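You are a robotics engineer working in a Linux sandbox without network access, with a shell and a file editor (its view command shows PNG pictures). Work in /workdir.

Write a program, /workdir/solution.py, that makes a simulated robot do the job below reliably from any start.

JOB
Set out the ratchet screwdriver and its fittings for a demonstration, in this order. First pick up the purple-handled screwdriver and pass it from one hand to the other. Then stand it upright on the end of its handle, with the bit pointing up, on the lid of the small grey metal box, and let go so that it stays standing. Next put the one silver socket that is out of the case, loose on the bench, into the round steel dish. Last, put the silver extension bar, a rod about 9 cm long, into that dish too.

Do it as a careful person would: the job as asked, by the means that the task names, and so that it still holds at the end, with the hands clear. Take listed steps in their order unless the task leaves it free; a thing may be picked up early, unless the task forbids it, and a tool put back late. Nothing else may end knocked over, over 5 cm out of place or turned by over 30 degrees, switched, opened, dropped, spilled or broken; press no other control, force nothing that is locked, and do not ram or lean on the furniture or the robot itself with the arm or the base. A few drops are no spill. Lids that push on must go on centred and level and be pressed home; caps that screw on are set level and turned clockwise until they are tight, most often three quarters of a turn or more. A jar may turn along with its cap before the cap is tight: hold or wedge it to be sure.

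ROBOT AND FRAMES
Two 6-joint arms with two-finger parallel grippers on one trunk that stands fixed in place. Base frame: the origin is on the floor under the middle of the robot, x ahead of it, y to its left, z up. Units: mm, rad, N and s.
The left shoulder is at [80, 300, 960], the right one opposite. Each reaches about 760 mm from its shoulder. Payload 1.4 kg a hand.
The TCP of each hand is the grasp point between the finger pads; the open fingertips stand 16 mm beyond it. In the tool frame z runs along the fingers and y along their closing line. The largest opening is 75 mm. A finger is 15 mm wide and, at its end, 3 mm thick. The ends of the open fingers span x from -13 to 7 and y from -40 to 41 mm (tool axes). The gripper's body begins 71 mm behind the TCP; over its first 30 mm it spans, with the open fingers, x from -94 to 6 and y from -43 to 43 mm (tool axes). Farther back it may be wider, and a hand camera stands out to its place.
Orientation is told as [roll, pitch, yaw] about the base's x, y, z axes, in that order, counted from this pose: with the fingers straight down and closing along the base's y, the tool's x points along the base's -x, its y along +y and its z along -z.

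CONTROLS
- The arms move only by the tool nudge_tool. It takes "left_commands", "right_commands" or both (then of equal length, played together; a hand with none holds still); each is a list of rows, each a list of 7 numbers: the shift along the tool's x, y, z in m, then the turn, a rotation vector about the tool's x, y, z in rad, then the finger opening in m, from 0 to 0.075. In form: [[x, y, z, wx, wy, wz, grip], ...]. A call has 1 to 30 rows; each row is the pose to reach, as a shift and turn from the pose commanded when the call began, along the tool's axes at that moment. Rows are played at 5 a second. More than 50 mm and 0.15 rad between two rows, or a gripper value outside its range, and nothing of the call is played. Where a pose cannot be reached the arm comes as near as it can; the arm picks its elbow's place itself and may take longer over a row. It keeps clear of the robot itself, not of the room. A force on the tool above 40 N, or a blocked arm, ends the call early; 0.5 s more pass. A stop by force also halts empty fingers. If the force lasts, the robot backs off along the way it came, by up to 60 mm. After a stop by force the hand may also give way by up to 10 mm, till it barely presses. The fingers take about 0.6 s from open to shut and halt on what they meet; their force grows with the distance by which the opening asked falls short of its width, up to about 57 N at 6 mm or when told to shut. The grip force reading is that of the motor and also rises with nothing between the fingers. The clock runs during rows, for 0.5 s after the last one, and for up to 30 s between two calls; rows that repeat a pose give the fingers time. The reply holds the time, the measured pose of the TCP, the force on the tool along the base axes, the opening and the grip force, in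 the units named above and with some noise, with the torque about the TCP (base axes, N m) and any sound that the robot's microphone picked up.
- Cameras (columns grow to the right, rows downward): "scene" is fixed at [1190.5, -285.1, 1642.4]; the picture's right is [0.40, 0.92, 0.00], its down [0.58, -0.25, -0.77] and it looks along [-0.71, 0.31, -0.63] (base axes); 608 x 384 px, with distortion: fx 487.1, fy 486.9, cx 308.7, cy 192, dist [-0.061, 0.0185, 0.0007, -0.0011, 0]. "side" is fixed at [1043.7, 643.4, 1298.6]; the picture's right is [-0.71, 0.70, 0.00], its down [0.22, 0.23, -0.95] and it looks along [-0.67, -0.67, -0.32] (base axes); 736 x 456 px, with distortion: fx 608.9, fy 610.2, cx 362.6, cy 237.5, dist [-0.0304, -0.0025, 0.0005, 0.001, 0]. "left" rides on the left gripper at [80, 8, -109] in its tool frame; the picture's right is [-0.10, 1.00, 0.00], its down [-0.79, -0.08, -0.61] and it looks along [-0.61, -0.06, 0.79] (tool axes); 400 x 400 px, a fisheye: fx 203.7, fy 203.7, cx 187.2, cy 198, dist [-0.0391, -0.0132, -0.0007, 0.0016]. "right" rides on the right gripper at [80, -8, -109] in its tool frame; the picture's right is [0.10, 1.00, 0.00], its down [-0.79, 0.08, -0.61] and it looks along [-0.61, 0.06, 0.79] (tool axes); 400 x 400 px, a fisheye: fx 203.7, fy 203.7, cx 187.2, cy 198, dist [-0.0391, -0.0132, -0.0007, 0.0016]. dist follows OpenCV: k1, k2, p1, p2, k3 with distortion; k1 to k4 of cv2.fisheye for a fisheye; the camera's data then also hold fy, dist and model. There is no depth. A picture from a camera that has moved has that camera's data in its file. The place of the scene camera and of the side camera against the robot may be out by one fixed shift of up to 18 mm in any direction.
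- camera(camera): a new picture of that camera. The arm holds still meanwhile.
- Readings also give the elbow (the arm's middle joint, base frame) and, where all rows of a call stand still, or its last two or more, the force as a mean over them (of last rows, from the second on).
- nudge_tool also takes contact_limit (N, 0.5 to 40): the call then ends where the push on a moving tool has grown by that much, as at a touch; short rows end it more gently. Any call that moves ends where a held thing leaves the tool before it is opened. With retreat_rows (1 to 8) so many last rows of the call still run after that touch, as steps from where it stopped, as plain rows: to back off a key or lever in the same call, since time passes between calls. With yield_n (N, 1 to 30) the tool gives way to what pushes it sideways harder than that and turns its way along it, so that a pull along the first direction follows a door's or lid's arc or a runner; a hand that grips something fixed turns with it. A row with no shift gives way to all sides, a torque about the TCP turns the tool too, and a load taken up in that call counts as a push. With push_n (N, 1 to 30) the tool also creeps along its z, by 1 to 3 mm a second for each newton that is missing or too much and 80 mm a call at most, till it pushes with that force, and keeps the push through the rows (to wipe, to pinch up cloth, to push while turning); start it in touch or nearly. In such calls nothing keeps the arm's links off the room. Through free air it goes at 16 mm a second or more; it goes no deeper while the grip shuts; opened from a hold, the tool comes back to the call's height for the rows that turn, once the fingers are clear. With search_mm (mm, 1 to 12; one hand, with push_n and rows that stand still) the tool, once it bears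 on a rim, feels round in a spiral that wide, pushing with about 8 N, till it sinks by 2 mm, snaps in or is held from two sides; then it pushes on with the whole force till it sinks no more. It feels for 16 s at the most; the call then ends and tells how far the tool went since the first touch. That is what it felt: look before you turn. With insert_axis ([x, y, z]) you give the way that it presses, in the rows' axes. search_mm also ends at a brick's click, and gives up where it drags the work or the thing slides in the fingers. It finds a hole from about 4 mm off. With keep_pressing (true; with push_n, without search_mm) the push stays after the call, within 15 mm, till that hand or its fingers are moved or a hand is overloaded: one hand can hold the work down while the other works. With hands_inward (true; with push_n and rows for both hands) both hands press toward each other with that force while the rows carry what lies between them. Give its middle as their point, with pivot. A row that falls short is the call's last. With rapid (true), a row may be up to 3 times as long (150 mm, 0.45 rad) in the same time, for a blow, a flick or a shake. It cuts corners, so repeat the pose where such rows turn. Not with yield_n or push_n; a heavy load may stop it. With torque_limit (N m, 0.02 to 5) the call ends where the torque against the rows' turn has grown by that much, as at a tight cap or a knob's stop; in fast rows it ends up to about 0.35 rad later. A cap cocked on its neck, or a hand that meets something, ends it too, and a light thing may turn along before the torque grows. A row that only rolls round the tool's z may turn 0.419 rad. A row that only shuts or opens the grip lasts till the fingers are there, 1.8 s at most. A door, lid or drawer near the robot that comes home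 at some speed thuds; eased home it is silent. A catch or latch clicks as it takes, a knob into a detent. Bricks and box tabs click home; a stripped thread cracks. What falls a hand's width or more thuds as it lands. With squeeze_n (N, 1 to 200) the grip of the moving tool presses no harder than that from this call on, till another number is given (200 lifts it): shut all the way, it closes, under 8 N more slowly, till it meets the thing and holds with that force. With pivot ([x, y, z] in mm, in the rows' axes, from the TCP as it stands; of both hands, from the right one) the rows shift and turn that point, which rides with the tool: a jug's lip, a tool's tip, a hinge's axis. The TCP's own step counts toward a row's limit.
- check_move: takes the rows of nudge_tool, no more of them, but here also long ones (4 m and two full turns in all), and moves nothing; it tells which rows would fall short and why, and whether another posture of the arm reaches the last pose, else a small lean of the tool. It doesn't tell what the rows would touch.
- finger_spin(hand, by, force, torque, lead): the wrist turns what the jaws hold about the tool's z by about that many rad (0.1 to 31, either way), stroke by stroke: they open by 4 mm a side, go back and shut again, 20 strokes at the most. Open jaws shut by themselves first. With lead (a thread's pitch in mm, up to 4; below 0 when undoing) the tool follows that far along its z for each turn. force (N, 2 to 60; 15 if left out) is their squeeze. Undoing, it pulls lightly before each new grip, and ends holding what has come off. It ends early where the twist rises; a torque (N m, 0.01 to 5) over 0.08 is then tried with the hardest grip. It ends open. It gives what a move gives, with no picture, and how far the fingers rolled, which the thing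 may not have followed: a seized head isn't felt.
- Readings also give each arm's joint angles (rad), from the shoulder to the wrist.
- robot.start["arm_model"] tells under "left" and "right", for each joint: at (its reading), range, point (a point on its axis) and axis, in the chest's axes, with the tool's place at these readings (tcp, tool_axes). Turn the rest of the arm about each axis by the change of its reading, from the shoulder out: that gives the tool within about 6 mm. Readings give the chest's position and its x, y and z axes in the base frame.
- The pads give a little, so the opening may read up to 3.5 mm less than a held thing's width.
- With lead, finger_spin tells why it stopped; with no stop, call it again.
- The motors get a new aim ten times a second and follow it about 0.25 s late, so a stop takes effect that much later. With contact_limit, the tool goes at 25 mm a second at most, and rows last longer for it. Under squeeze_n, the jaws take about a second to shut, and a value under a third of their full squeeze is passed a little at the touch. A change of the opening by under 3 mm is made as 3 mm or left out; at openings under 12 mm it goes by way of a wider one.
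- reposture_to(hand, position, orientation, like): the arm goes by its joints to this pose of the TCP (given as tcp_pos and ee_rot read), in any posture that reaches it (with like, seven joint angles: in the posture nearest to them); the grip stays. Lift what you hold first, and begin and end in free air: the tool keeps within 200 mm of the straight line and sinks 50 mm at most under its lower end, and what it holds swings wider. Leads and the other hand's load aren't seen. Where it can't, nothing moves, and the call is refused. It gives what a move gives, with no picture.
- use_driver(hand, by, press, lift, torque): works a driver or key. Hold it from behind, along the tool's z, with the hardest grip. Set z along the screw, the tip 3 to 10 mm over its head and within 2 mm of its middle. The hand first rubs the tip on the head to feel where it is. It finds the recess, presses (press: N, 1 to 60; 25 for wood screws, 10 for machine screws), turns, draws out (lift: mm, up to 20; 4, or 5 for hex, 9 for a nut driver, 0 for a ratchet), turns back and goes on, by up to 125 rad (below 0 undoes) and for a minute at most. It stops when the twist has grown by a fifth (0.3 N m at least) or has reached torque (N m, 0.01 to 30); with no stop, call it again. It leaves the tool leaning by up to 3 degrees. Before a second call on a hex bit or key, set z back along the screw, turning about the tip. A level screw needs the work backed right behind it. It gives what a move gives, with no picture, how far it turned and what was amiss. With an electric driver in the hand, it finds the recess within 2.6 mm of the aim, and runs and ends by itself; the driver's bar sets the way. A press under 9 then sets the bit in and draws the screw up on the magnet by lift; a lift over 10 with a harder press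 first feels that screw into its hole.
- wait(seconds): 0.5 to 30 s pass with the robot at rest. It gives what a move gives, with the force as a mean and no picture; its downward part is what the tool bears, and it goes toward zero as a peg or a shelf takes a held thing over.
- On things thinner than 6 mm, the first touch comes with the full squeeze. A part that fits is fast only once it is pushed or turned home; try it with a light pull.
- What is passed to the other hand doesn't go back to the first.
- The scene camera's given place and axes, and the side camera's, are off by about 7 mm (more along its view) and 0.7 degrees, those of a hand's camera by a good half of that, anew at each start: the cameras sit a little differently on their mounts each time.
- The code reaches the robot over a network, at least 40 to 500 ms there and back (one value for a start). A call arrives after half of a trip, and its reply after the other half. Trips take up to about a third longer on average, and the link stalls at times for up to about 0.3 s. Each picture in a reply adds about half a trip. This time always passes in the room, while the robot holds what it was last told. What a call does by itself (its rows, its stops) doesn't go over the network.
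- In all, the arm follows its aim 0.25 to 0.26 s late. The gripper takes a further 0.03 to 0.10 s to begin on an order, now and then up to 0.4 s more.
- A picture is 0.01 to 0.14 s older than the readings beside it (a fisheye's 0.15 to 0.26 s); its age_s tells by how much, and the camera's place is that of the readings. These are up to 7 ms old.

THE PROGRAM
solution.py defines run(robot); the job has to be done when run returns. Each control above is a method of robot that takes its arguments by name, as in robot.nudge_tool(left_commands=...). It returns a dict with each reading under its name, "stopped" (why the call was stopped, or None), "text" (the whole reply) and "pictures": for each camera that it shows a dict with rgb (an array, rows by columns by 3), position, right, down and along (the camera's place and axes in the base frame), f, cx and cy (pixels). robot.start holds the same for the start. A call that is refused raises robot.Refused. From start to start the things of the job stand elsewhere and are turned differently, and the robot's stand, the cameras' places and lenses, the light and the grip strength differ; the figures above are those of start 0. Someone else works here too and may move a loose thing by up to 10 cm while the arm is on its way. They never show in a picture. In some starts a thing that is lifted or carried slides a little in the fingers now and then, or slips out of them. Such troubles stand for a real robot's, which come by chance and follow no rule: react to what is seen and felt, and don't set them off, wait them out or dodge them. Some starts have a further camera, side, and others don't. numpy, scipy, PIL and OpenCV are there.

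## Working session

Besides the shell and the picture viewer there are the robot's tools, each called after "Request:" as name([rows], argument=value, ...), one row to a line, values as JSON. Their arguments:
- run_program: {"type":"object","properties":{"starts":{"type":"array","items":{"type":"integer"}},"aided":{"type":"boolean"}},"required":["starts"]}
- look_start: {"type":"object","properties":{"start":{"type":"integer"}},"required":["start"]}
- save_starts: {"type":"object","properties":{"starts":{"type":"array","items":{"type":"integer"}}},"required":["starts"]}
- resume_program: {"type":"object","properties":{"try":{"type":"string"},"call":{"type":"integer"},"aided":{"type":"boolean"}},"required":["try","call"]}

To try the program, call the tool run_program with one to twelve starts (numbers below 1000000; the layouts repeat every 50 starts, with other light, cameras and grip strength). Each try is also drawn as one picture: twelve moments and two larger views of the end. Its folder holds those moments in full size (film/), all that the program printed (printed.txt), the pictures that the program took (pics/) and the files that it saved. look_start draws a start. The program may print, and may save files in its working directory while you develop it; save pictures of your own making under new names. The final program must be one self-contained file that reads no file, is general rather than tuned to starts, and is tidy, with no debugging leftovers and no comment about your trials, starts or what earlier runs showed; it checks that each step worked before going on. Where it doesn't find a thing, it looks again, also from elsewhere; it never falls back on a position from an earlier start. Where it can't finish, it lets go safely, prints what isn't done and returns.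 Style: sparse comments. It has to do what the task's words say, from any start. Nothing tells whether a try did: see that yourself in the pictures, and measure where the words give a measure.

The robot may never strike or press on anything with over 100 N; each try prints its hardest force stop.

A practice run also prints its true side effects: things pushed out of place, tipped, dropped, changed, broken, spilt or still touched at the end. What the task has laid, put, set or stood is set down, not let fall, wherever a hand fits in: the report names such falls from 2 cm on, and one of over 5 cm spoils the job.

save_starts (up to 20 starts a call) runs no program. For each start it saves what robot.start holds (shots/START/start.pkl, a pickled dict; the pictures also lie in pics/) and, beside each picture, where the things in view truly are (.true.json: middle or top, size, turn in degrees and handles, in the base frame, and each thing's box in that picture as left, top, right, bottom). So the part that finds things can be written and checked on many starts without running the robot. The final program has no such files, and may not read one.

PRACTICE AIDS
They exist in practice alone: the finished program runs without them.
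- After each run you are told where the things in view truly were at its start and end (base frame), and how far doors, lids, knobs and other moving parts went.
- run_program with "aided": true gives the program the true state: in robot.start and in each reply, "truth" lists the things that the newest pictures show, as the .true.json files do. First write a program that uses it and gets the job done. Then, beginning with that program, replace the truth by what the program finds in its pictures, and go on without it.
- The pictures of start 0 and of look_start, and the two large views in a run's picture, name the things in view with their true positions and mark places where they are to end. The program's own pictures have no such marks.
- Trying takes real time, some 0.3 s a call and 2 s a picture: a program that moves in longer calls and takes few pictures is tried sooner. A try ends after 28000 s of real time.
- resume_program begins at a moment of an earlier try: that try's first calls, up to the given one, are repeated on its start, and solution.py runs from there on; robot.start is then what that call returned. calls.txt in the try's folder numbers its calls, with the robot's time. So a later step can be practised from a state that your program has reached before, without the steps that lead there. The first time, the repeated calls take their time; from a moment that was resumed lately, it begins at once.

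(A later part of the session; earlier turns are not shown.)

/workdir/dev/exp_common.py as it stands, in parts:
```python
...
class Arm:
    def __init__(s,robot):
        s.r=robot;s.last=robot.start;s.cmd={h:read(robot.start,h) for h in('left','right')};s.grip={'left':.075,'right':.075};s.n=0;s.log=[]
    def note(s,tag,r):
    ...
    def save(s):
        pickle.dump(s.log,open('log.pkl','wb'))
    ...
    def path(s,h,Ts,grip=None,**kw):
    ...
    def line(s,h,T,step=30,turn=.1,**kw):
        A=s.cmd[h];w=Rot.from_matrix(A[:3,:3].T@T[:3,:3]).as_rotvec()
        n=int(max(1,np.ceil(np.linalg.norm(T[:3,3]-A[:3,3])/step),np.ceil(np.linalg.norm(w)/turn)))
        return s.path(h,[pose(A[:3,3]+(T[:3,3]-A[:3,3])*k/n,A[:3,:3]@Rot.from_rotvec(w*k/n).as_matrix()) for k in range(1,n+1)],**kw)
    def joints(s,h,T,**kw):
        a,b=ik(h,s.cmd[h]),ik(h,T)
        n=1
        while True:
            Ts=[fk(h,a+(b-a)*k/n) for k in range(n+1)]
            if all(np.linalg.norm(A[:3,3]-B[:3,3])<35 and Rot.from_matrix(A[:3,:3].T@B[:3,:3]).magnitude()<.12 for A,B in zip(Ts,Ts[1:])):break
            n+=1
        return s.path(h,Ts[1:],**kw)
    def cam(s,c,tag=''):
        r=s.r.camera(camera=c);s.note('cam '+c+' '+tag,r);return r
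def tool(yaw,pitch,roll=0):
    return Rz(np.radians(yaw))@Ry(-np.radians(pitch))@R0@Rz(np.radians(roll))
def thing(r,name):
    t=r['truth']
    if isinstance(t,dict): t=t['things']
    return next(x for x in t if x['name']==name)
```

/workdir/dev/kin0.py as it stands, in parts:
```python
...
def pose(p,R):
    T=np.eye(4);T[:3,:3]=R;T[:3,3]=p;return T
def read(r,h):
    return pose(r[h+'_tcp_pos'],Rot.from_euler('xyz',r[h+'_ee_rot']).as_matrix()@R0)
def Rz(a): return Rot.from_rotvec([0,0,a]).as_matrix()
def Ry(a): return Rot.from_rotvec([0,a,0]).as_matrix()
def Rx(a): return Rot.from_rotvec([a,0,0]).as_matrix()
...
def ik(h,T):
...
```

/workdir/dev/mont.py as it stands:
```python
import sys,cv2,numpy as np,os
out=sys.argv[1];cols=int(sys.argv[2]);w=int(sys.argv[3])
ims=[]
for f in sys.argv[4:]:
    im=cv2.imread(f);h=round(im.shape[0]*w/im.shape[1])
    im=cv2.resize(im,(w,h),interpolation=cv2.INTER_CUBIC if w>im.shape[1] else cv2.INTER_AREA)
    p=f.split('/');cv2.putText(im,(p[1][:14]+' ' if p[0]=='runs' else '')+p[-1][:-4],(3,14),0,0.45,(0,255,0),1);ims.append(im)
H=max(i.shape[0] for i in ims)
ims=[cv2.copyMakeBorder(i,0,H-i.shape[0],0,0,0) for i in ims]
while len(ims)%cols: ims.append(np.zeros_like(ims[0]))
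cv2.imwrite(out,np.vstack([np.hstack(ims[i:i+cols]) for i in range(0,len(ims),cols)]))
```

View /tmp/m0.png

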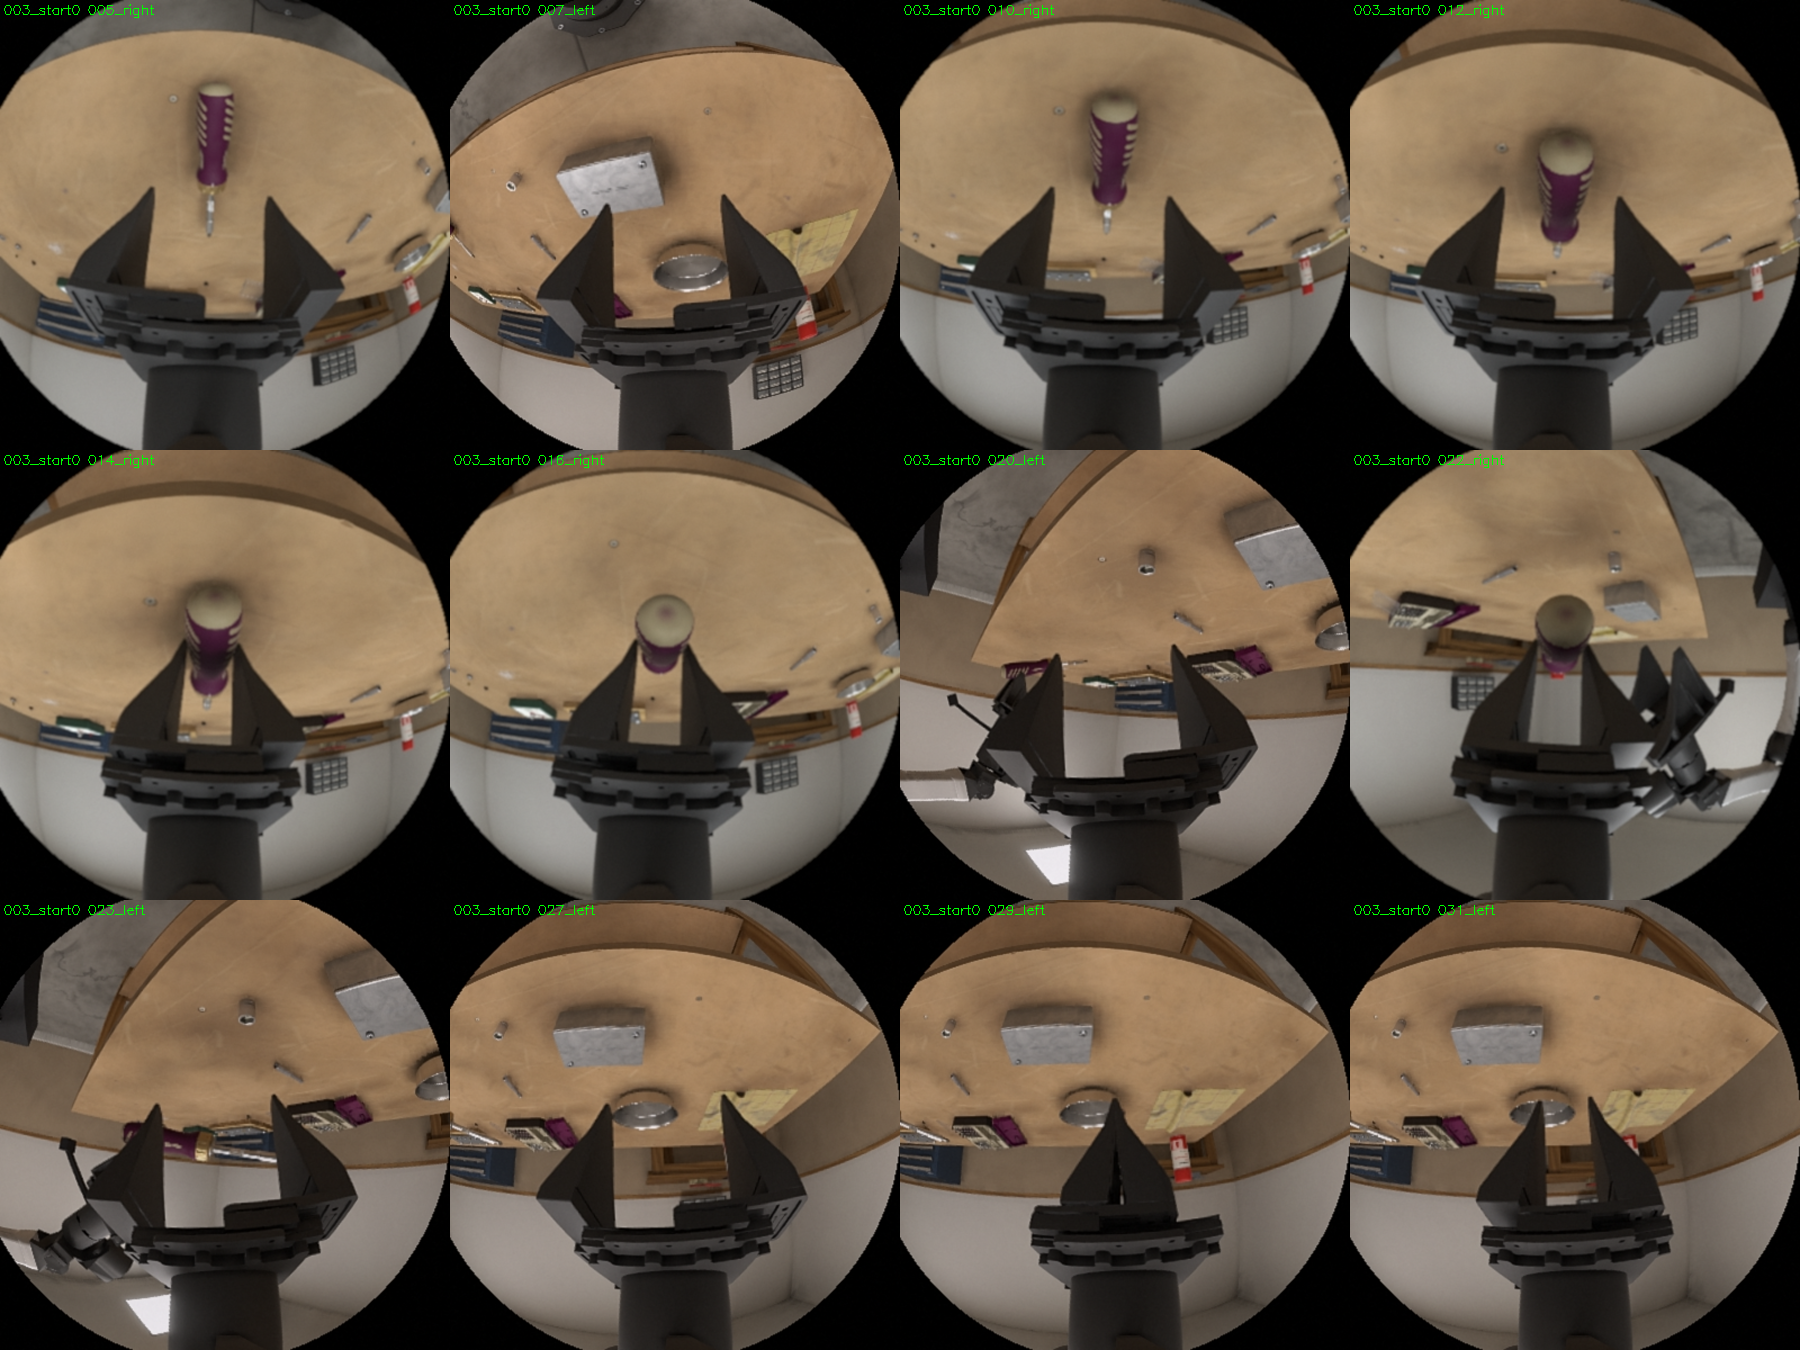

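```bash
cd /workdir; cat > /tmp/a.py <<'E'
import sys;sys.path.insert(0,'dev')
from kin0 import *
import itertools
np.set_printoptions(precision=2,suppress=True,linewidth=150)
lo=np.array([-2.5,-1.53,.45,-1.53,-1.53,-2.05]);hi=np.array([2.5,2.05,3.05,1.53,1.53,2.05])
def grasp(butt,d,s,az,p):
    # az: unit approach perpendicular to d; p>0 leans body toward butt
    z=az*np.cos(p)+d*np.sin(p);x=-d*np.cos(p)+az*np.sin(p)
    return pose(butt+s*d,np.c_[x,np.cross(z,x),z])
res=[]
for X,Y,Z,tx,ty,yr,gap,p,a in itertools.product([350,400,450,500],[0],[1000,1040],[0,15,30],[-15,0,15,30],[50,65,80,95],[150,165,180],[15],[-20]):
    d=Ry(np.radians(tx))@Rx(-np.radians(ty))@[0,0,1]
    B=Ry(np.radians(tx))@Rx(-np.radians(ty))
    ar=B@Rz(np.radians(yr))@[1,0,0];al=B@Rz(np.radians(yr-gap))@[1,0,0]
    b=np.array([X,Y,Z])
    qr=ik('right',grasp(b,d,78,ar,np.radians(p)));ql=ik('left',grasp(b,d,32,al,np.radians(a)))
    if qr is None or ql is None: continue
    m=min(np.min(qr-lo),np.min(hi-qr),np.min(ql-lo),np.min(hi-ql))
    res.append((m,X,Z,tx,ty,yr,gap,qr,ql))
res.sort(key=lambda r:-r[0])
for g in (150,165,180):
  for r in [r for r in res if r[6]==g][:4]: print(r)
  for r in [r for r in res if r[6]==g and r[3]==0 and r[4]==0][:3]: print(r)
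E
python3 /tmp/a.py | sed 's/np.float64//g; s/array//g'
```

```text
((0.6686070102078109), 350, 1040, 0, 15, 80, 150, ([ 0.54, -0.13,  2.2 , -0.5 , -0.86, -0.04]), ([-0.52, -0.21,  2.33, -0.41,  0.72,  0.  ]))
((0.6198671798380091), 400, 1040, 15, 30, 80, 150, ([ 0.5 ,  0.24,  1.52,  0.29, -0.91, -0.22]), ([-0.37,  0.07,  2.29, -0.88,  0.84, -0.49]))
((0.6155783978612848), 350, 1000, 15, 15, 80, 150, ([ 0.49,  0.02,  2.19, -0.57, -0.91,  0.16]), ([-0.48, -0.08,  2.31, -0.4 ,  0.78, -0.16]))
((0.6155783978612848), 350, 1040, 15, 15, 80, 150, ([ 0.49, -0.03,  2.07, -0.4 , -0.91,  0.16]), ([-0.48, -0.13,  2.19, -0.23,  0.78, -0.16]))
((0.4717160174655852), 350, 1040, 0, 0, 65, 150, ([ 0.59, -0.19,  2.51, -1.06, -0.53,  0.16]), ([-0.52, -0.05,  1.92,  0.27,  0.88,  0.46]))
((0.4448083471961193), 500, 1040, 0, 0, 65, 150, ([ 0.37,  0.32,  1.98, -1.09, -0.73,  0.24]), ([-0.36,  0.51,  1.19,  0.57,  1.01,  0.62]))
((0.4263335564643309), 400, 1040, 0, 0, 65, 150, ([ 0.49, -0.01,  2.36, -1.1 , -0.62,  0.19]), ([-0.45,  0.12,  1.73,  0.34,  0.94,  0.52]))
((0.4867236768014831), 350, 1000, 0, 15, 80, 165, ([ 0.54, -0.08,  2.32, -0.68, -0.86, -0.04]), ([-0.44, -0.03,  2.34, -0.57,  1.04,  0.13]))
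((0.4867236768014831), 350, 1040, 0, 15, 80, 165, ([ 0.54, -0.13,  2.2 , -0.5 , -0.86, -0.04]), ([-0.44, -0.1 ,  2.23, -0.39,  1.04,  0.13]))
((0.4496165662348941), 450, 1040, 15, 0, 80, 165, ([ 0.33,  0.34,  1.93, -1.08, -0.97,  0.58]), ([-0.37,  0.47,  1.23,  0.69,  1.07,  0.47]))
((0.4430544010483346), 350, 1040, 15, 0, 80, 165, ([ 0.43,  0.  ,  2.33, -1.09, -0.87,  0.52]), ([-0.47,  0.08,  1.76,  0.43,  0.99,  0.34]))
((0.4140919233244953), 350, 1040, 0, 0, 65, 165, ([ 0.59, -0.19,  2.51, -1.06, -0.53,  0.16]), ([-0.47,  0.13,  1.66,  0.68,  1.12,  0.84]))
((0.38041747148059923), 400, 1040, 0, 0, 65, 165, ([ 0.49, -0.01,  2.36, -1.1 , -0.62,  0.19]), ([-0.42,  0.33,  1.39,  0.84,  1.15,  0.95]))
((0.3572547979670031), 450, 1040, 0, 0, 65, 165, ([ 0.43,  0.16,  2.19, -1.11, -0.68,  0.22]), ([-0.37,  0.57,  1.02,  1.06,  1.17,  1.05]))
((0.3433187510409601), 350, 1000, 0, 15, 95, 180, ([ 0.47,  0.07,  2.17, -0.67, -1.19,  0.02]), ([-0.44, -0.03,  2.34, -0.57,  1.04,  0.13]))
((0.3433187510409601), 350, 1040, 0, 15, 95, 180, ([ 0.47,  0.02,  2.06, -0.5 , -1.19,  0.02]), ([-0.44, -0.1 ,  2.23, -0.39,  1.04,  0.13]))
((0.310022847139547), 350, 1000, 15, 15, 95, 180, ([ 0.43,  0.19,  2.08, -0.77, -1.22,  0.35]), ([-0.41,  0.05,  2.24, -0.49,  1.09, -0.08]))
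((0.310022847139547), 350, 1040, 15, 15, 95, 180, ([ 0.43,  0.13,  1.98, -0.61, -1.22,  0.35]), ([-0.41, -0.01,  2.14, -0.32,  1.09, -0.08]))
((0.2953122146029479), 350, 1040, 0, 0, 80, 180, ([ 0.46, -0.03,  2.42, -1.23, -0.89,  0.34]), ([-0.47,  0.13,  1.66,  0.68,  1.12,  0.84]))
((0.2611535231921831), 450, 1040, 0, 0, 80, 180, ([ 0.35,  0.31,  2.03, -1.27, -0.99,  0.42]), ([-0.37,  0.57,  1.02,  1.06,  1.17,  1.05]))
((0.2588690379550196), 400, 1040, 0, 0, 80, 180, ([ 0.4 ,  0.14,  2.24, -1.27, -0.95,  0.38]), ([-0.42,  0.33,  1.39,  0.84,  1.15,  0.95]))
```

```bash
cd /workdir && cat >> dev/exp_common.py <<'E'
def grasp(butt,d,s,az,p):
    p=np.radians(p);az=az-d*(az@d);az=az/np.linalg.norm(az)
    z=az*np.cos(p)+d*np.sin(p);x=-d*np.cos(p)+az*np.sin(p)
    return pose(butt+s*d,np.c_[x,np.cross(z,x),z])
def driver(r):
    c=np.array(thing(r,'ratchet screwdriver')['centre'])
    try: d=np.array(thing(r,'cross-head bit')['centre'])-c
    except StopIteration: d=np.array(thing(r,'ratchet collar')['axis'])
    d=d/np.linalg.norm(d);return c-53.5*d,d
def shift(T,v):
    T=T.copy();T[:3,3]+=v;return T
def settle(a,h,T,n=2,**kw):
    for i in range(n):
        M=read(a.lastread,h);C=a.cmd[h]
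        a.line(h,pose(C[:3,3]+T[:3,3]-M[:3,3],T[:3,:3]@M[:3,:3].T@C[:3,:3]),**kw)
    print('  settled',(read(a.lastread,h)[:3,3]-T[:3,3]).round(1),np.degrees(Rot.from_matrix(read(a.lastread,h)[:3,:3]@T[:3,:3].T).as_rotvec()).round(1))
def rel(a,h):
    r=a.cam('scene');b,d=driver(r);T=read(a.lastread,h)
    print('  driver',b.round(1),d.round(3),'in',h,(T[:3,:3].T@(b-T[:3,3])).round(1),(T[:3,:3].T@d).round(3),'s',((T[:3,3]-b)@d).round(1));return b,d
E
sed -i "s/        s.last=r$/        s.last=r\n        if 'time' in r: s.lastread=r\n        if 'out of reach' in r['text'] or r['stopped']: print(r['stopped'],[l for l in r['text'].split('\\\\n') if 'reach' in l or 'stop' in l])/" dev/exp_common.py
cat > dev/e2.py <<'E'
def run(robot):
    a=Arm(robot);Z=np.array([0,0,1.])
    b,d=driver(robot.start)
    for h in('left','right'):
        T=a.cmd[h].copy();T[2,3]=1020;T[0,3]-=10
        r=a.line(h,T)
    G=grasp(b,d,76,-Z,15)
    a.joints('right',shift(G,[-20,0,80]));a.cam('right')
    a.line('right',shift(G,[0,0,5]));settle(a,'right',shift(G,[0,0,2]));a.cam('right')
    a.line('right',a.cmd['right'],grip=0);a.cam('right');rel(a,'right')
    a.line('right',shift(G,[-10,0,80]));a.cam('right');rel(a,'right')
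    B=Rx(-np.radians(15));d=B@Z;b=np.array([400,-10,1010.])
    ar=B@Rz(np.radians(80))@[1,0,0];al=B@Rz(np.radians(80-165))@[1,0,0]
    H=grasp(b,d,76,ar,15)
    a.joints('right',H);settle(a,'right',H);a.cam('right')
    b,d=rel(a,'right')
    G=grasp(b,d,32,al,-20)
    a.joints('left',shift(G,-al*90));a.cam('left');a.cam('right');a.cam('side')
    a.line('left',shift(G,-al*40));settle(a,'left',shift(G,-al*40));a.cam('left')
    a.line('left',G);settle(a,'left',G);a.cam('left');a.cam('right');a.cam('side');rel(a,'left')
    a.line('left',a.cmd['left'],grip=0);a.cam('left');rel(a,'left')
    a.line('right',a.cmd['right'],grip=.075);a.cam('left');rel(a,'left')
    a.line('right',shift(a.cmd['right'],-ar*90));a.cam('right');a.cam('left');b,d=rel(a,'left')
    box=np.array(thing(robot.start,'box cover plate')['centre']);box[2]=943
    def want(height,yaw):
        b,d=rel(a,'left');T=read(a.lastread,'left')
        ax=np.cross(d,Z);R=Rot.from_rotvec(ax/np.linalg.norm(ax)*np.arccos(d@Z)).as_matrix()
        z=R@T[:3,2];R=Rz(np.radians(yaw)-np.arctan2(z[1],z[0]))@R
        return pose(box+Z*height+R@(T[:3,3]-b),R@T[:3,:3])
    T=want(50,-20);print(ik('left',T));a.joints('left',T);a.cam('left')
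    T=want(20,-20);settle(a,'left',T);a.cam('left')
    V=pose([440,20,1040],tool(60,55));print(ik('right',V));a.joints('right',V);a.cam('right');a.cam('side')
    T=want(10,-20);settle(a,'left',T);a.cam('left');a.cam('right');rel(a,'left')
    for i in range(12):
        a.line('left',shift(a.cmd['left'],[0,0,-2]));b,d=rel(a,'left')
        if b[2]<943.6 : break
    a.line('left',shift(a.cmd['left'],[0,0,-2]));rel(a,'left');a.cam('left');a.cam('right')
    a.line('left',a.cmd['left'],grip=.075);rel(a,'left');a.cam('left');a.cam('right')
    z=a.cmd['left'][:3,2]
    a.line('left',shift(a.cmd['left'],-z*70));rel(a,'left');a.cam('left');a.cam('right');a.cam('side')
    robot.wait(seconds=3);rel(a,'left')
    a.save()
E
cat dev/kin0.py dev/exp_common.py dev/e2.py > solution.py
```

```text
(no output)
```

Request:
run_program(starts=[4], aided=true)

```text
start 4: the program ran to its end; ended at 93 s after 85 calls; force stops 0; side effects: none; picture: runs/004_start4/film.png
truly, at the start (base frame, mm): ratchet screwdriver middle [452.0, -300.0, 916.0], turned -90.0 degrees; box cover plate middle [480.0, 200.0, 941.0], turned -90.0 degrees; thirteen millimetre socket middle [475.0, -76.0, 912.0], turned 133.0 degrees; steel parts dish middle [768.0, 136.0, 921.0], turned -175.0 degrees; extension bar middle [624.0, -19.0, 906.0], turned -90.0 degrees; die-cast box middle [480.0, 200.0, 920.0], turned -90.0 degrees; ratchet collar middle [513.0, -300.0, 917.0], turned to -0.0 degrees (shut -24.0, open 24.0); back cover screw middle [508.0, 152.0, 941.0], turned -90.0 degrees; magnetic bit holder middle [560.0, -300.0, 919.0], turned to -0.0 degrees (shut 0.0, open 360.0); cross-head bit middle [606.0, -300.0, 920.0], turned -90.0 degrees
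truly, at the end (base frame, mm): ratchet screwdriver middle [482.0, 200.0, 997.0], turned 53.0 degrees; box cover plate middle [480.0, 200.0, 941.0], turned -90.0 degrees; thirteen millimetre socket middle [475.0, -76.0, 912.0], turned 133.0 degrees; steel parts dish middle [768.0, 136.0, 921.0], turned -175.0 degrees; extension bar middle [624.0, -19.0, 906.0], turned -90.0 degrees; front cover screw middle [452.0, 248.0, 941.0], turned -90.0 degrees; ratchet collar middle [482.0, 200.0, 1057.0], turned to 0.0 degrees (shut -24.0, open 24.0); die-cast box middle [480.0, 200.0, 920.0], turned -90.0 degrees; back cover screw middle [508.0, 152.0, 941.0], turned -90.0 degrees; magnetic bit holder middle [482.0, 200.0, 1105.0], turned to 0.0 degrees (shut 0.0, open 360.0); cross-head bit middle [482.0, 200.0, 1151.0], turned 53.0 degrees; hex bit middle [824.0, -78.0, 925.0], turned -90.0 degrees; hex bit middle [824.0, -89.0, 925.0], turned -90.0 degrees; hex bit middle [824.0, -100.0, 925.0], turned -90.0 degrees; hex bit middle [824.0, -111.0, 925.0], turned -90.0 degrees; socket adaptor middle [824.0, -133.0, 925.0], turned -90.0 degrees
truly, parts that move: ratchet collar turns from -24 (shut) to 24 (open) degrees: -0 at the start, -0 to -0 on the way, 0 at the end; magnetic bit holder turns from 0 (shut) to 360 (open) degrees: -0 at the start, -0 to -0 on the way, 0 at the end; clear bit cover turns from 0 (shut) to 200 (open) degrees: 200 at the start, 200 to 200 on the way, 200 at the end
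] [-0.1  0.3  0.1]
[ 0.60374754  0.24278694  1.56602606  0.42140961 -0.35913442 -0.26599394]
 right t 61.8 pos [ 438.7   18.3 1041.1] err [-1.3 -1.7  1.1] [ 0.3 -0.1 -0.1] F [-5.2, -4.0, -3.5] w 74.9 0.1 stop None
  driver [478.7 200.7 961.5] [0.006 0.006 1.   ] in left [29.4  2.8 19.6] [-0.945 -0.016 -0.326] s 34.2
 left t 64.9 pos [470.7 200.9 997. ] err [-5.1  0.7 -9.4] [0.3 2.5 0.2] F [0.5, -0.4, 3.1] w 32.4 55.9 stop None
 left t 66.0 pos [471.1 200.8 986.5] err [ -4.9   0.6 -10.2] [0.1 2.4 0.2] F [-1.7, 0.2, 0.8] w 32.4 56.2 stop None
  settled [ 0.3 -0.1 -0.7] [-0.2 -0.1 -0.1]
  driver [480.  199.7 952.5] [0.    0.006 1.   ] in left [29.3  2.6 19.3] [-0.945 -0.013 -0.325] s 34.0
 left t 69.2 pos [471.  201.2 984.4] err [ -5.    1.  -10.3] [0.1 2.5 0.2] F [0.4, -0.3, 1.3] w 32.4 55.8 stop None
  driver [480.  201.  950.5] [0. 0. 1.] in left [29.2  3.5 19.1] [-0.945 -0.019 -0.325] s 33.9
 left t 71.2 pos [470.9 201.1 981.9] err [ -5.1   0.9 -10.8] [0.2 2.6 0.2] F [0.1, 0.1, 1.1] w 32.4 55.7 stop None
  driver [480.  201.  948.5] [0. 0. 1.] in left [28.7  3.6 19. ] [-0.945 -0.019 -0.327] s 33.4
 left t 73.1 pos [470.8 200.5 980.7] err [ -5.2   0.3 -10. ] [0.1 2.5 0.1] F [-1.8, 0.2, 0.7] w 32.4 56.1 stop None
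  driver [480.  201.  946.5] [0. 0. 1.] in left [29.5  4.2 19.1] [-0.945 -0.019 -0.325] s 34.2
 left t 75.0 pos [471.1 200.9 978. ] err [ -4.9   0.7 -10.7] [0.1 2.6 0.2] F [-0.9, 0.9, 0.7] w 32.4 55.9 stop None
  driver [479.7 201.  944.5] [0.006 0.    1.   ] in left [29.   3.6 18.5] [-0.947 -0.017 -0.321] s 33.4
 left t 76.7 pos [470.8 201.2 976.8] err [-5.2  1.  -9.9] [0.1 2.4 0.2] F [-0.6, -0.4, 1.5] w 32.4 56.5 stop None
  driver [480.  200.7 943.5] [0.    0.006 1.   ] in left [28.6  3.2 19.1] [-0.945 -0.012 -0.325] s 33.3
 left t 78.5 pos [471.7 200.7 976.7] err [-4.3  0.5 -8. ] [0.1 2.2 0.2] F [-0.2, 0.1, 1.6] w 32.4 55.7 stop None
  driver [481.3 200.7 943.5] [-0.006  0.006  1.   ] in left [28.5  3.8 19.2] [-0.945 -0.014 -0.327] s 33.3
 left t 82.2 pos [473.7 200.  980.4] err [-2.3 -0.2 -4.3] [0.  1.2 0.3] F [-0.4, 0.7, 1.0] w 74.9 0.0 stop None
  driver [482.  200.  943.5] [0. 0. 1.] in left [32.7  3.3 18.6] [-0.953 -0.013 -0.304] s 36.9
 left t 85.7 pos [ 417.1  221.8 1006.5] err [ 4.2 -1.4  1.9] [-0.1 -0.4  0.3] F [5.0, -2.2, 0.8] w 74.9 0.1 stop None
  driver [482.  200.  943.5] [0. 0. 1.] in left [41.4  1.7 83.3] [-0.96  -0.006 -0.279] s 63.0
  driver [482.  200.  943.5] [0. 0. 1.] in left [41.4  1.7 83.3] [-0.96  -0.006 -0.279] s 63.0
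```

```bash
cd /workdir; head -42 runs/004_start4/printed.txt | cut -c1-170; P=runs/004_start4/pics; python3 dev/mont.py /tmp/m0.png 5 380 $(ls $P/*_{left,right}.png | sort | tail -n +3);  python3 dev/mont.py /tmp/m1.png 2 736 $(ls $P/*_side.png | tail -4)
```

```text
 left t 1.8 pos [ 295.8  299.6 1015.3] err [-1.3  0.1 -4.7] [ 0.   1.  -0.1] F [-2.0, -0.1, -3.6] w 74.9 0.0 stop None
 right t 3.8 pos [ 292.1 -298.6 1015.9] err [-0.7 -0.1 -4.1] [-0.   0.7  0.1] F [-3.2, 0.9, -3.8] w 74.9 0.1 stop None
 right t 5.7 pos [ 450.8 -299.4  997.2] err [-3.7  0.6  0.6] [-0.   0.6  0.3] F [-4.1, 0.0, -1.1] w 74.9 0.0 stop None
 right t 7.9 pos [ 474.9 -299.9  926.9] err [0.4 0.1 5.3] [ 0.  -0.5  0.2] F [0.6, -0.1, 2.6] w 74.9 0.0 stop None
 right t 9.2 pos [ 474.5 -299.7  917.4] err [0.4 0.4 4.1] [-0.1 -0.5  0.2] F [5.0, 0.0, 1.9] w 74.9 0.1 stop None
 right t 10.4 pos [ 474.5 -299.5  917.1] err [0.4 0.9 2.6] [-0.2 -0.6  0.2] F [-1.6, -0.4, -0.4] w 74.9 0.1 stop None
  settled [ 0.   0.5 -1.5] [-0.1 -0.   0. ]
 right t 12.5 pos [ 474.1 -299.7  916.7] err [0.  0.7 2.2] [-0.1 -0.3  0.1] F [-3.6, 0.4, -0.4] w 28.9 55.1 stop None
  driver [ 398.5 -298.7  914.6] [ 1.    -0.006  0.026] in right [ 73.2   0.9 -19.1] [-0.967 -0.004  0.254] s 75.6
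 right t 15.4 pos [ 462.5 -300.3  985.7] err [ -2.   -0.3 -10.9] [ 0.   2.1 -0.1] F [8.5, 0.4, 2.2] w 28.9 56.1 stop None
  driver [ 387.5 -298.7  986.3] [ 1.    -0.006 -0.006] in right [ 72.5   1.5 -19.3] [-0.967 -0.004  0.255] s 75.0
 right t 21.0 pos [ 401.4    8.6 1068.7] err [  1.4  -1.1 -14.7] [-1.4  3.2 -0.4] F [0.6, -0.6, -1.2] w 28.9 55.5 stop None
 right t 22.2 pos [ 400.1   10.  1082. ] err [  1.5  -0.7 -16.1] [-1.4  3.  -0.5] F [3.5, 2.1, 0.3] w 28.9 56.1 stop None
 right t 23.4 pos [ 399.3    9.7 1082.2] err [  0.8  -0.7 -17.3] [-1.5  3.  -0.4] F [1.0, 0.3, -5.1] w 28.9 55.4 stop None
  settled [-0.7  0.  -1.2] [-0.1  0.   0.2]
  driver [ 386.4  -12.7 1015.9] [-0.026  0.293  0.956] in right [ 65.8  12.  -24.3] [-0.958  0.031  0.286] s 69.6
 left t 29.2 pos [ 381.1   84.3 1020.8] err [ 3.4  1.  -2.4] [0.2 0.9 0.6] F [2.6, -0.2, 2.0] w 74.9 0.1 stop None
 left t 32.5 pos [ 380.1   36.8 1034.9] err [-2.   1.6 -1.2] [ 0.1  0.3 -0. ] F [-6.7, 3.5, 0.1] w 74.9 0.1 stop None
 left t 33.7 pos [ 381.9   35.4 1036.6] err [-2.1  1.8 -0.8] [ 0.   0.2 -0.2] F [-4.9, 2.2, -0.3] w 74.9 0.0 stop None
 left t 35.0 pos [ 382.9   34.9 1036.3] err [-1.3  1.5 -0.6] [0. 0. 0.] F [-1.8, 1.3, 0.3] w 74.9 0.2 stop None
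  settled [ 0.8 -0.3  0.2] [ 0.  -0.2  0.3]
 left t 36.9 pos [ 384.6   -1.1 1047.6] err [-1.   2.2  1.2] [-0.3 -0.8  0.3] F [-4.7, 3.6, -1.1] w 74.9 0.1 stop None
 left t 38.1 pos [ 385.6   -3.6 1046.6] err [-0.9  1.9  1.3] [-0.3 -1.   0.1] F [-3.3, 2.5, 0.1] w 74.9 0.0 stop None
 left t 39.2 pos [ 385.8   -3.7 1046.7] err [-0.7  1.5  1.6] [-0.2 -0.7 -0. ] F [-2.2, 1.3, 0.0] w 74.9 0.0 stop None
  settled [ 0.2 -0.4  0.3] [ 0.1  0.3 -0.1]
  driver [ 386.7  -12.9 1016.9] [-0.032  0.297  0.954] in left [29.2  0.3 10.8] [-0.937 -0.011 -0.348] s 31.2
 left t 43.4 pos [ 383.4   -5.1 1045.5] err [-3.1  0.1  0.4] [-0.  -0.6 -0.7] F [-1.4, 0.0, 0.1] w 33.1 55.9 stop None
  driver [ 390.4  -13.6 1016.8] [-0.026  0.291  0.956] in left [28.1  6.5 10.5] [-0.939 -0.01  -0.344] s 30.1
 right t 46.1 pos [ 410.8    3.4 1088.3] err [ 12.3  -7.  -11.2] [-1.   0.9 -2.9] F [2.8, -1.8, -3.0] w 74.9 0.1 stop None
  driver [ 386.3  -14.2 1014.7] [0.013 0.285 0.958] in left [28.1  6.4 10.5] [-0.94   0.008 -0.342] s 30.0
 right t 49.1 pos [ 384.8  -74.1 1122.9] err [1.9 1.1 0.4] [-0.1 -0.8 -0.3] F [2.7, 1.3, 0.4] w 74.9 0.1 stop None
  driver [ 389.3  -13.2 1012.7] [0.013 0.285 0.958] in left [28.3  6.2 11. ] [-0.938  0.009 -0.345] s 30.3
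  driver [ 389.3  -13.2 1012.7] [0.013 0.285 0.958] in left [28.3  6.2 11. ] [-0.938  0.009 -0.345] s 30.3
[-0.20119235 -0.15298228  2.25739428 -0.17732699  0.13870927  0.06074031]
 left t 54.7 pos [ 474.7  193.3 1009.1] err [ -2.6  -0.8 -14.2] [ 0.6  2.5 -0.5] F [6.6, -1.7, 1.1] w 32.4 55.9 stop None
  driver [482.2 193.4 974.6] [ 0.052 -0.045  0.998] in left [29.1  2.7 19.8] [-0.945 -0.021 -0.326] s 34.0
 left t 57.2 pos [469.2 202.2 993.3] err [ -4.    0.2 -18. ] [ 0.9  3.6 -0.1] F [2.7, -3.2, 0.4] w 32.4 55.5 stop None
 left t 58.5 pos [469.7 201.6 995.9] err [ -5.    0.5 -19.1] [ 0.8  3.9 -0. ] F [4.0, -1.7, 0.2] w 32.4 56.3 stop None
  settled [-1.   0.4 -1.1] [-0.1  0.3  0.1]
[ 0.60374754  0.24278694  1.56602606  0.42140961 -0.35913442 -0.26599394]
 right t 61.8 pos [ 438.7   18.3 1041.1] err [-1.3 -1.7  1.1] [ 0.3 -0.1 -0.1] F [-5.2, -4.0, -3.5] w 74.9 0.1 stop None
  driver [478.7 200.7 961.5] [0.006 0.006 1.   ] in left [29.4  2.8 19.6] [-0.945 -0.016 -0.326] s 34.2
```

View /tmp/m0.png

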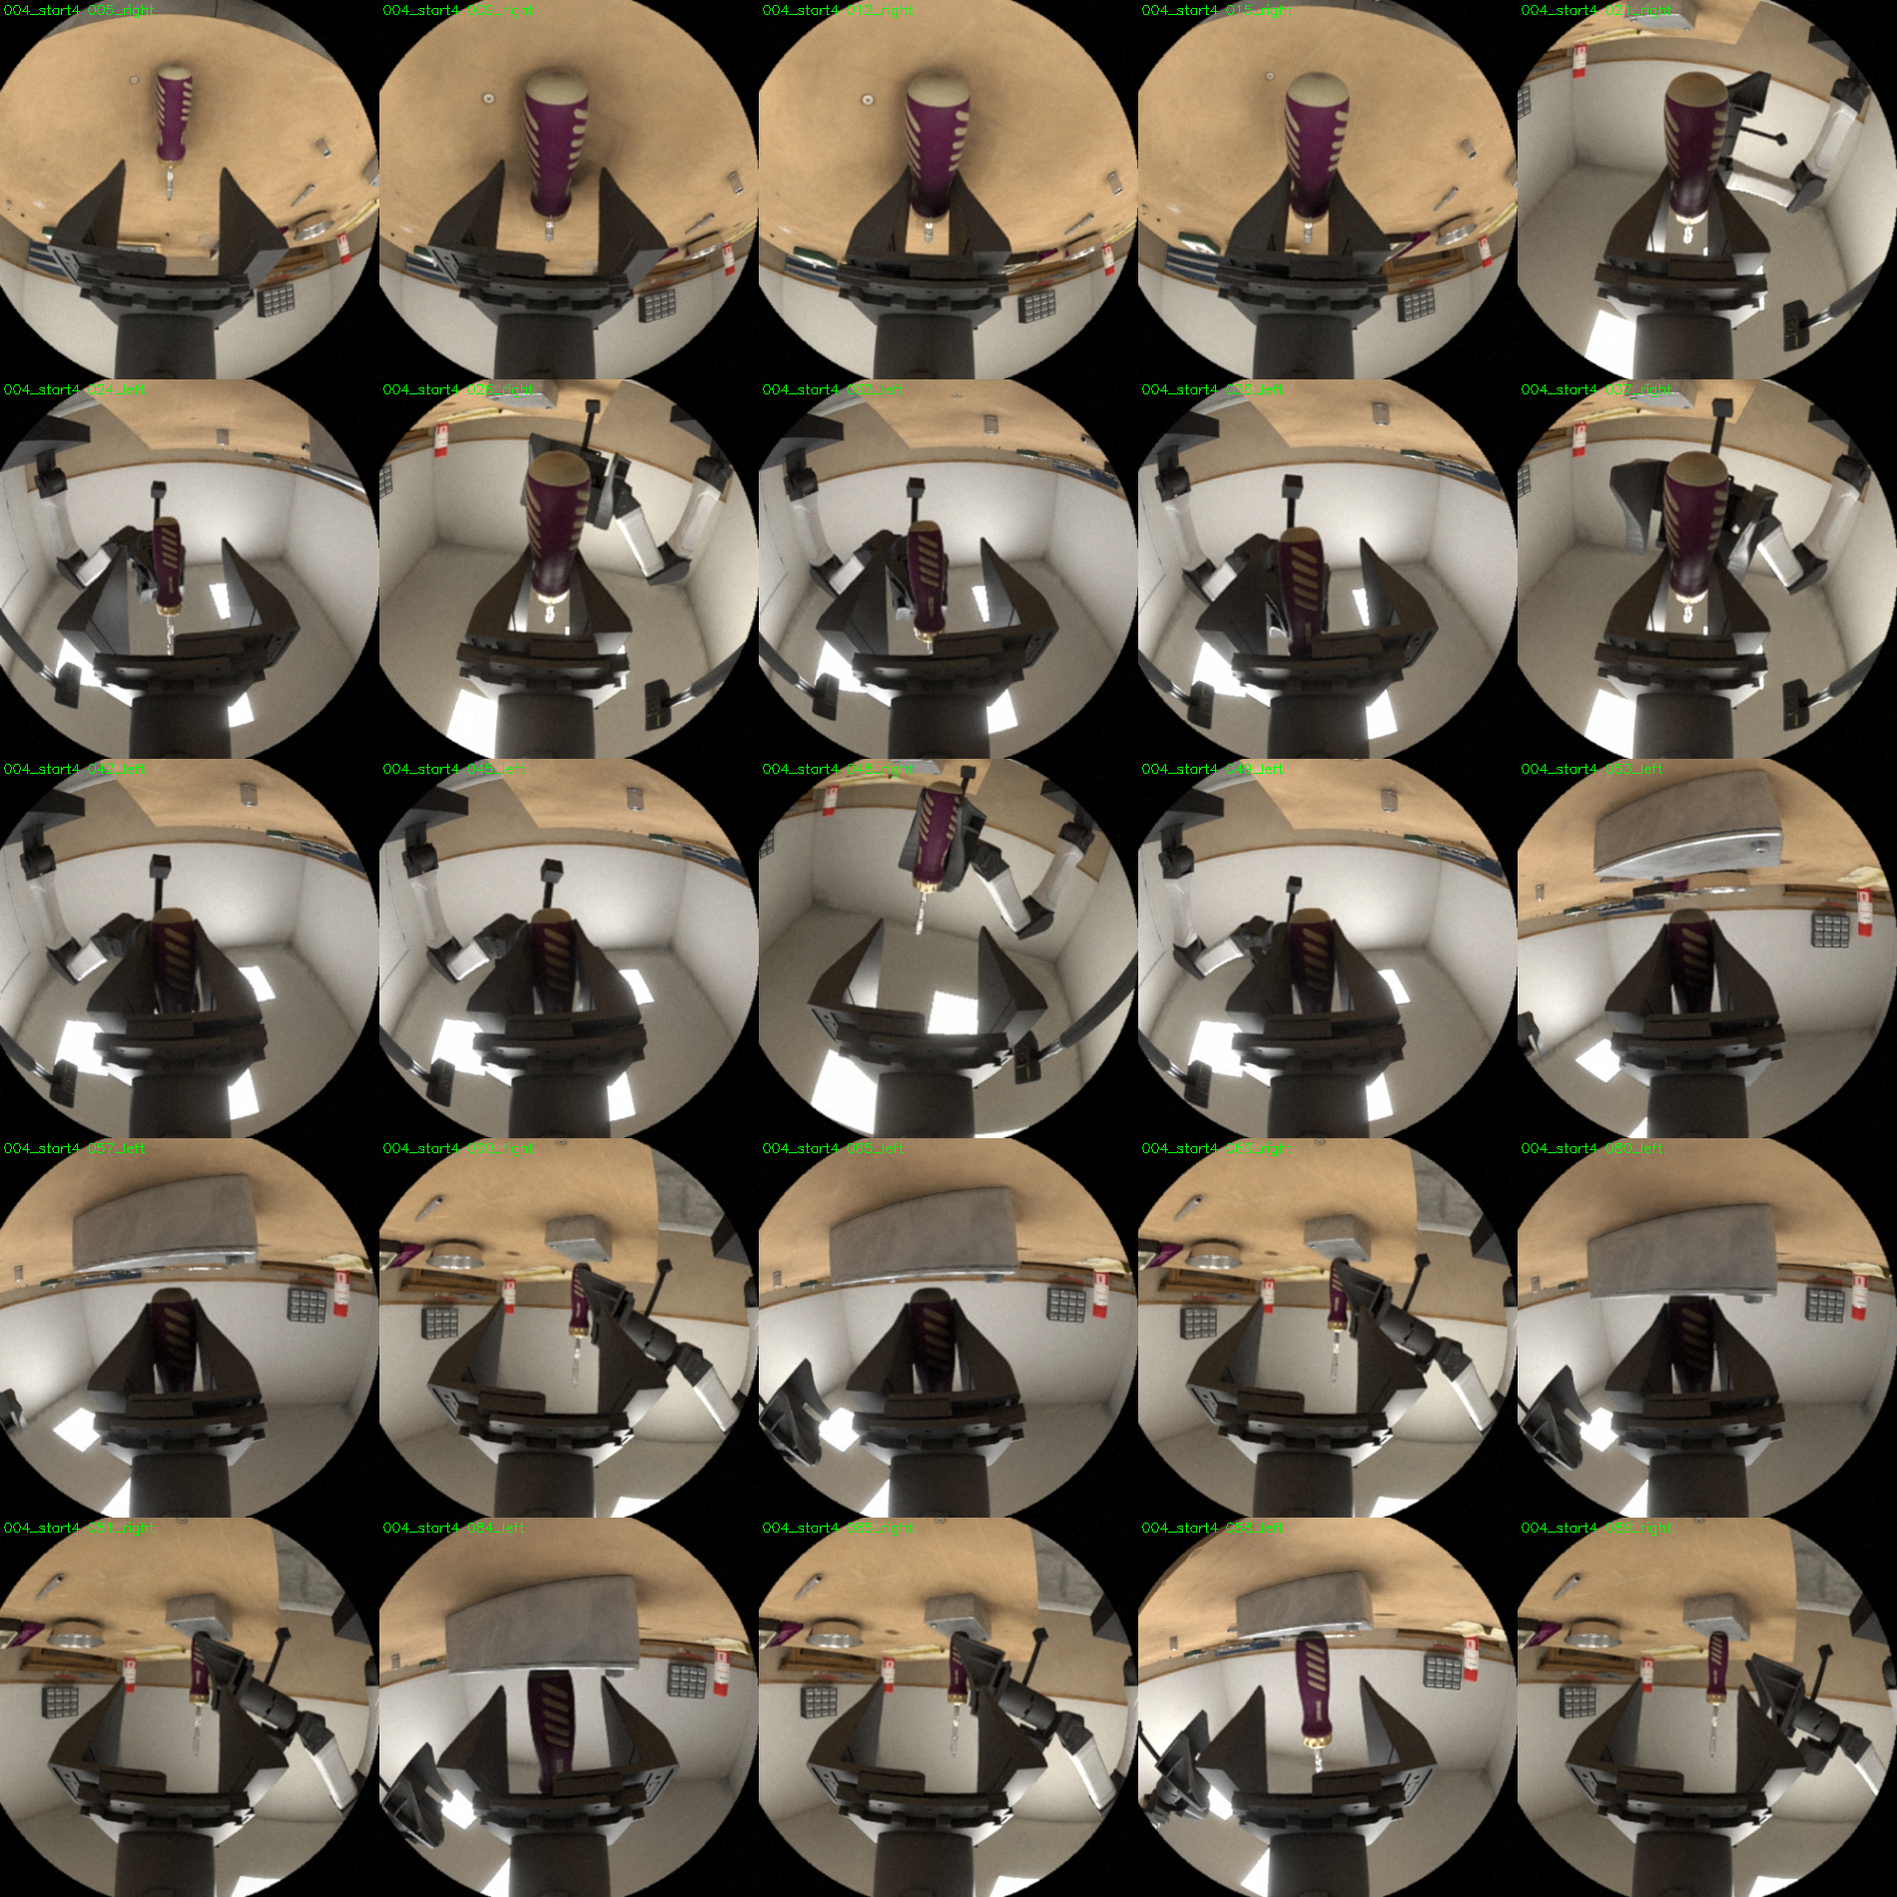

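View /tmp/m1.png

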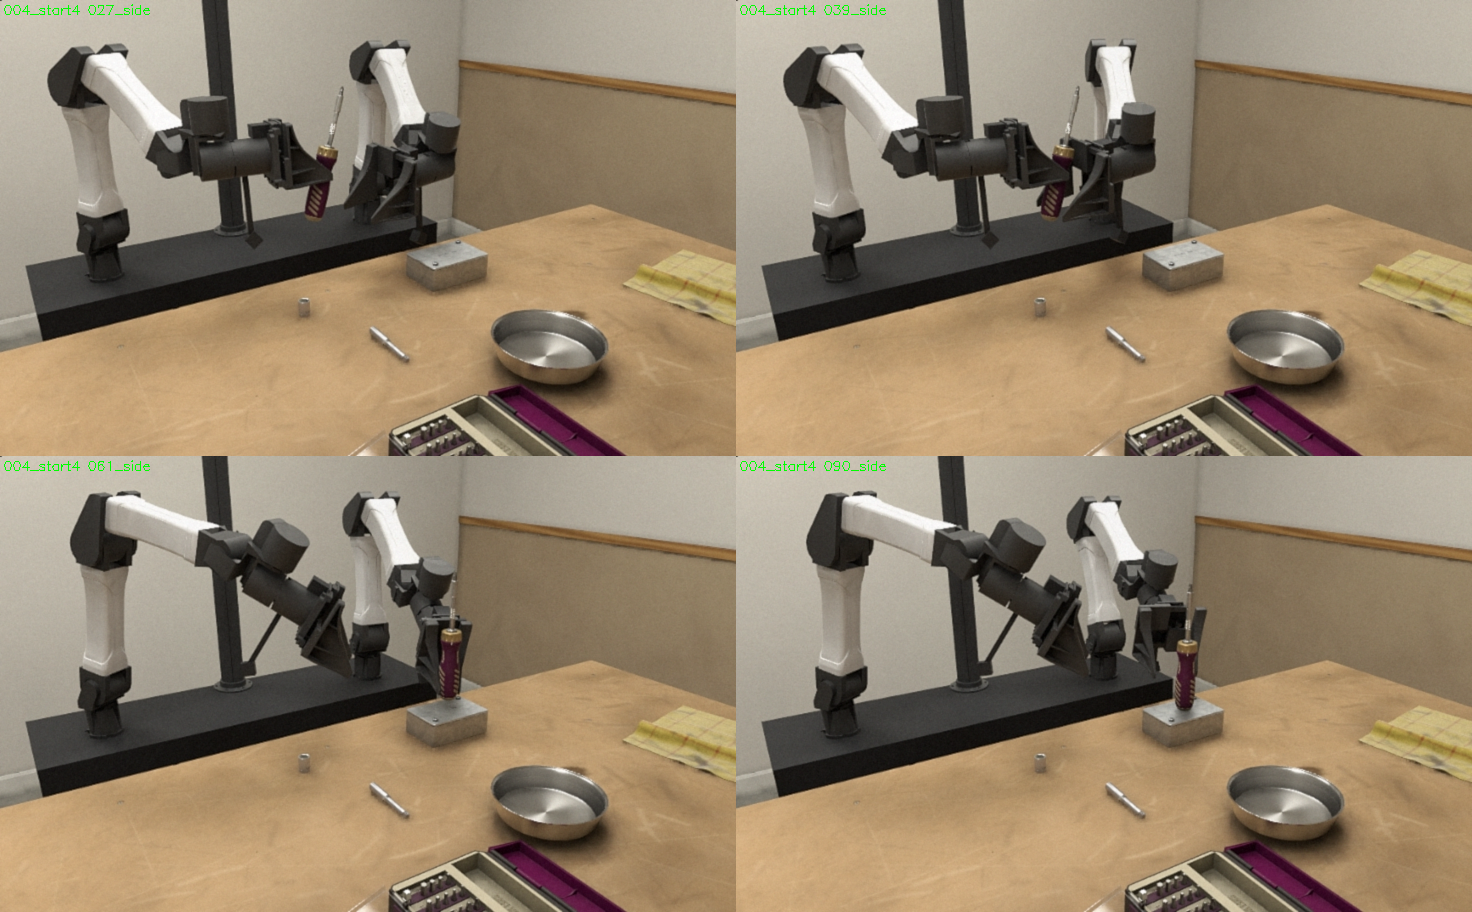

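```bash
cd /workdir && sed -n 58,66p runs/004_start4/calls.txt; cat > dev/e3.py <<'E'
def run(robot):
    a=Arm(robot);Z=np.array([0,0,1.]);a.lastread=robot.start;a.grip['left']=0
    a.rep=lambda *x:None
    box=np.array([480,200,943.])
    def want(height,D):
        b,d=driver(a.cam('scene'));T=read(a.lastread,'left')
        ax=np.cross(d,D);R=Rot.from_rotvec(ax/(np.linalg.norm(ax)+1e-9)*np.arccos(min(1,d@D))).as_matrix()
        return pose(box+Z*height+R@(T[:3,3]-b),R@T[:3,:3])
    for tilt in (2,3,4,5,6,7):
      for az in (-20,70,160):
        D=Rz(np.radians(az))@Ry(np.radians(tilt))@Z
        settle(a,'left',want(8,D));settle(a,'left',want(4,D),1)
        for i in range(12):
            a.line('left',shift(a.cmd['left'],[0,0,-2]));b,d=driver(a.cam('scene'))
            if b[2]<943.6+tilt*.15 : break
        print('tilt',tilt,az,np.degrees(np.arccos(d[2])).round(1),b.round(1))
        a.line('left',a.cmd['left'],grip=.075);robot.wait(seconds=2);b,d=driver(a.cam('scene'));print('   ->',b.round(1),np.degrees(np.arccos(d[2])).round(1))
        if d[2]<.99: return
        a.line('left',a.cmd['left'],grip=0);a.line('left',shift(a.cmd['left'],[0,0,15]))
E
cat dev/kin0.py dev/exp_common.py dev/e3.py > solution.py
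```

```text
58 66.6 s camera
59 67.2 s camera
60 67.8 s camera
61 69.2 s nudge_tool
62 69.8 s camera
63 71.2 s nudge_tool
64 71.7 s camera
65 73.1 s nudge_tool
66 73.6 s camera
```

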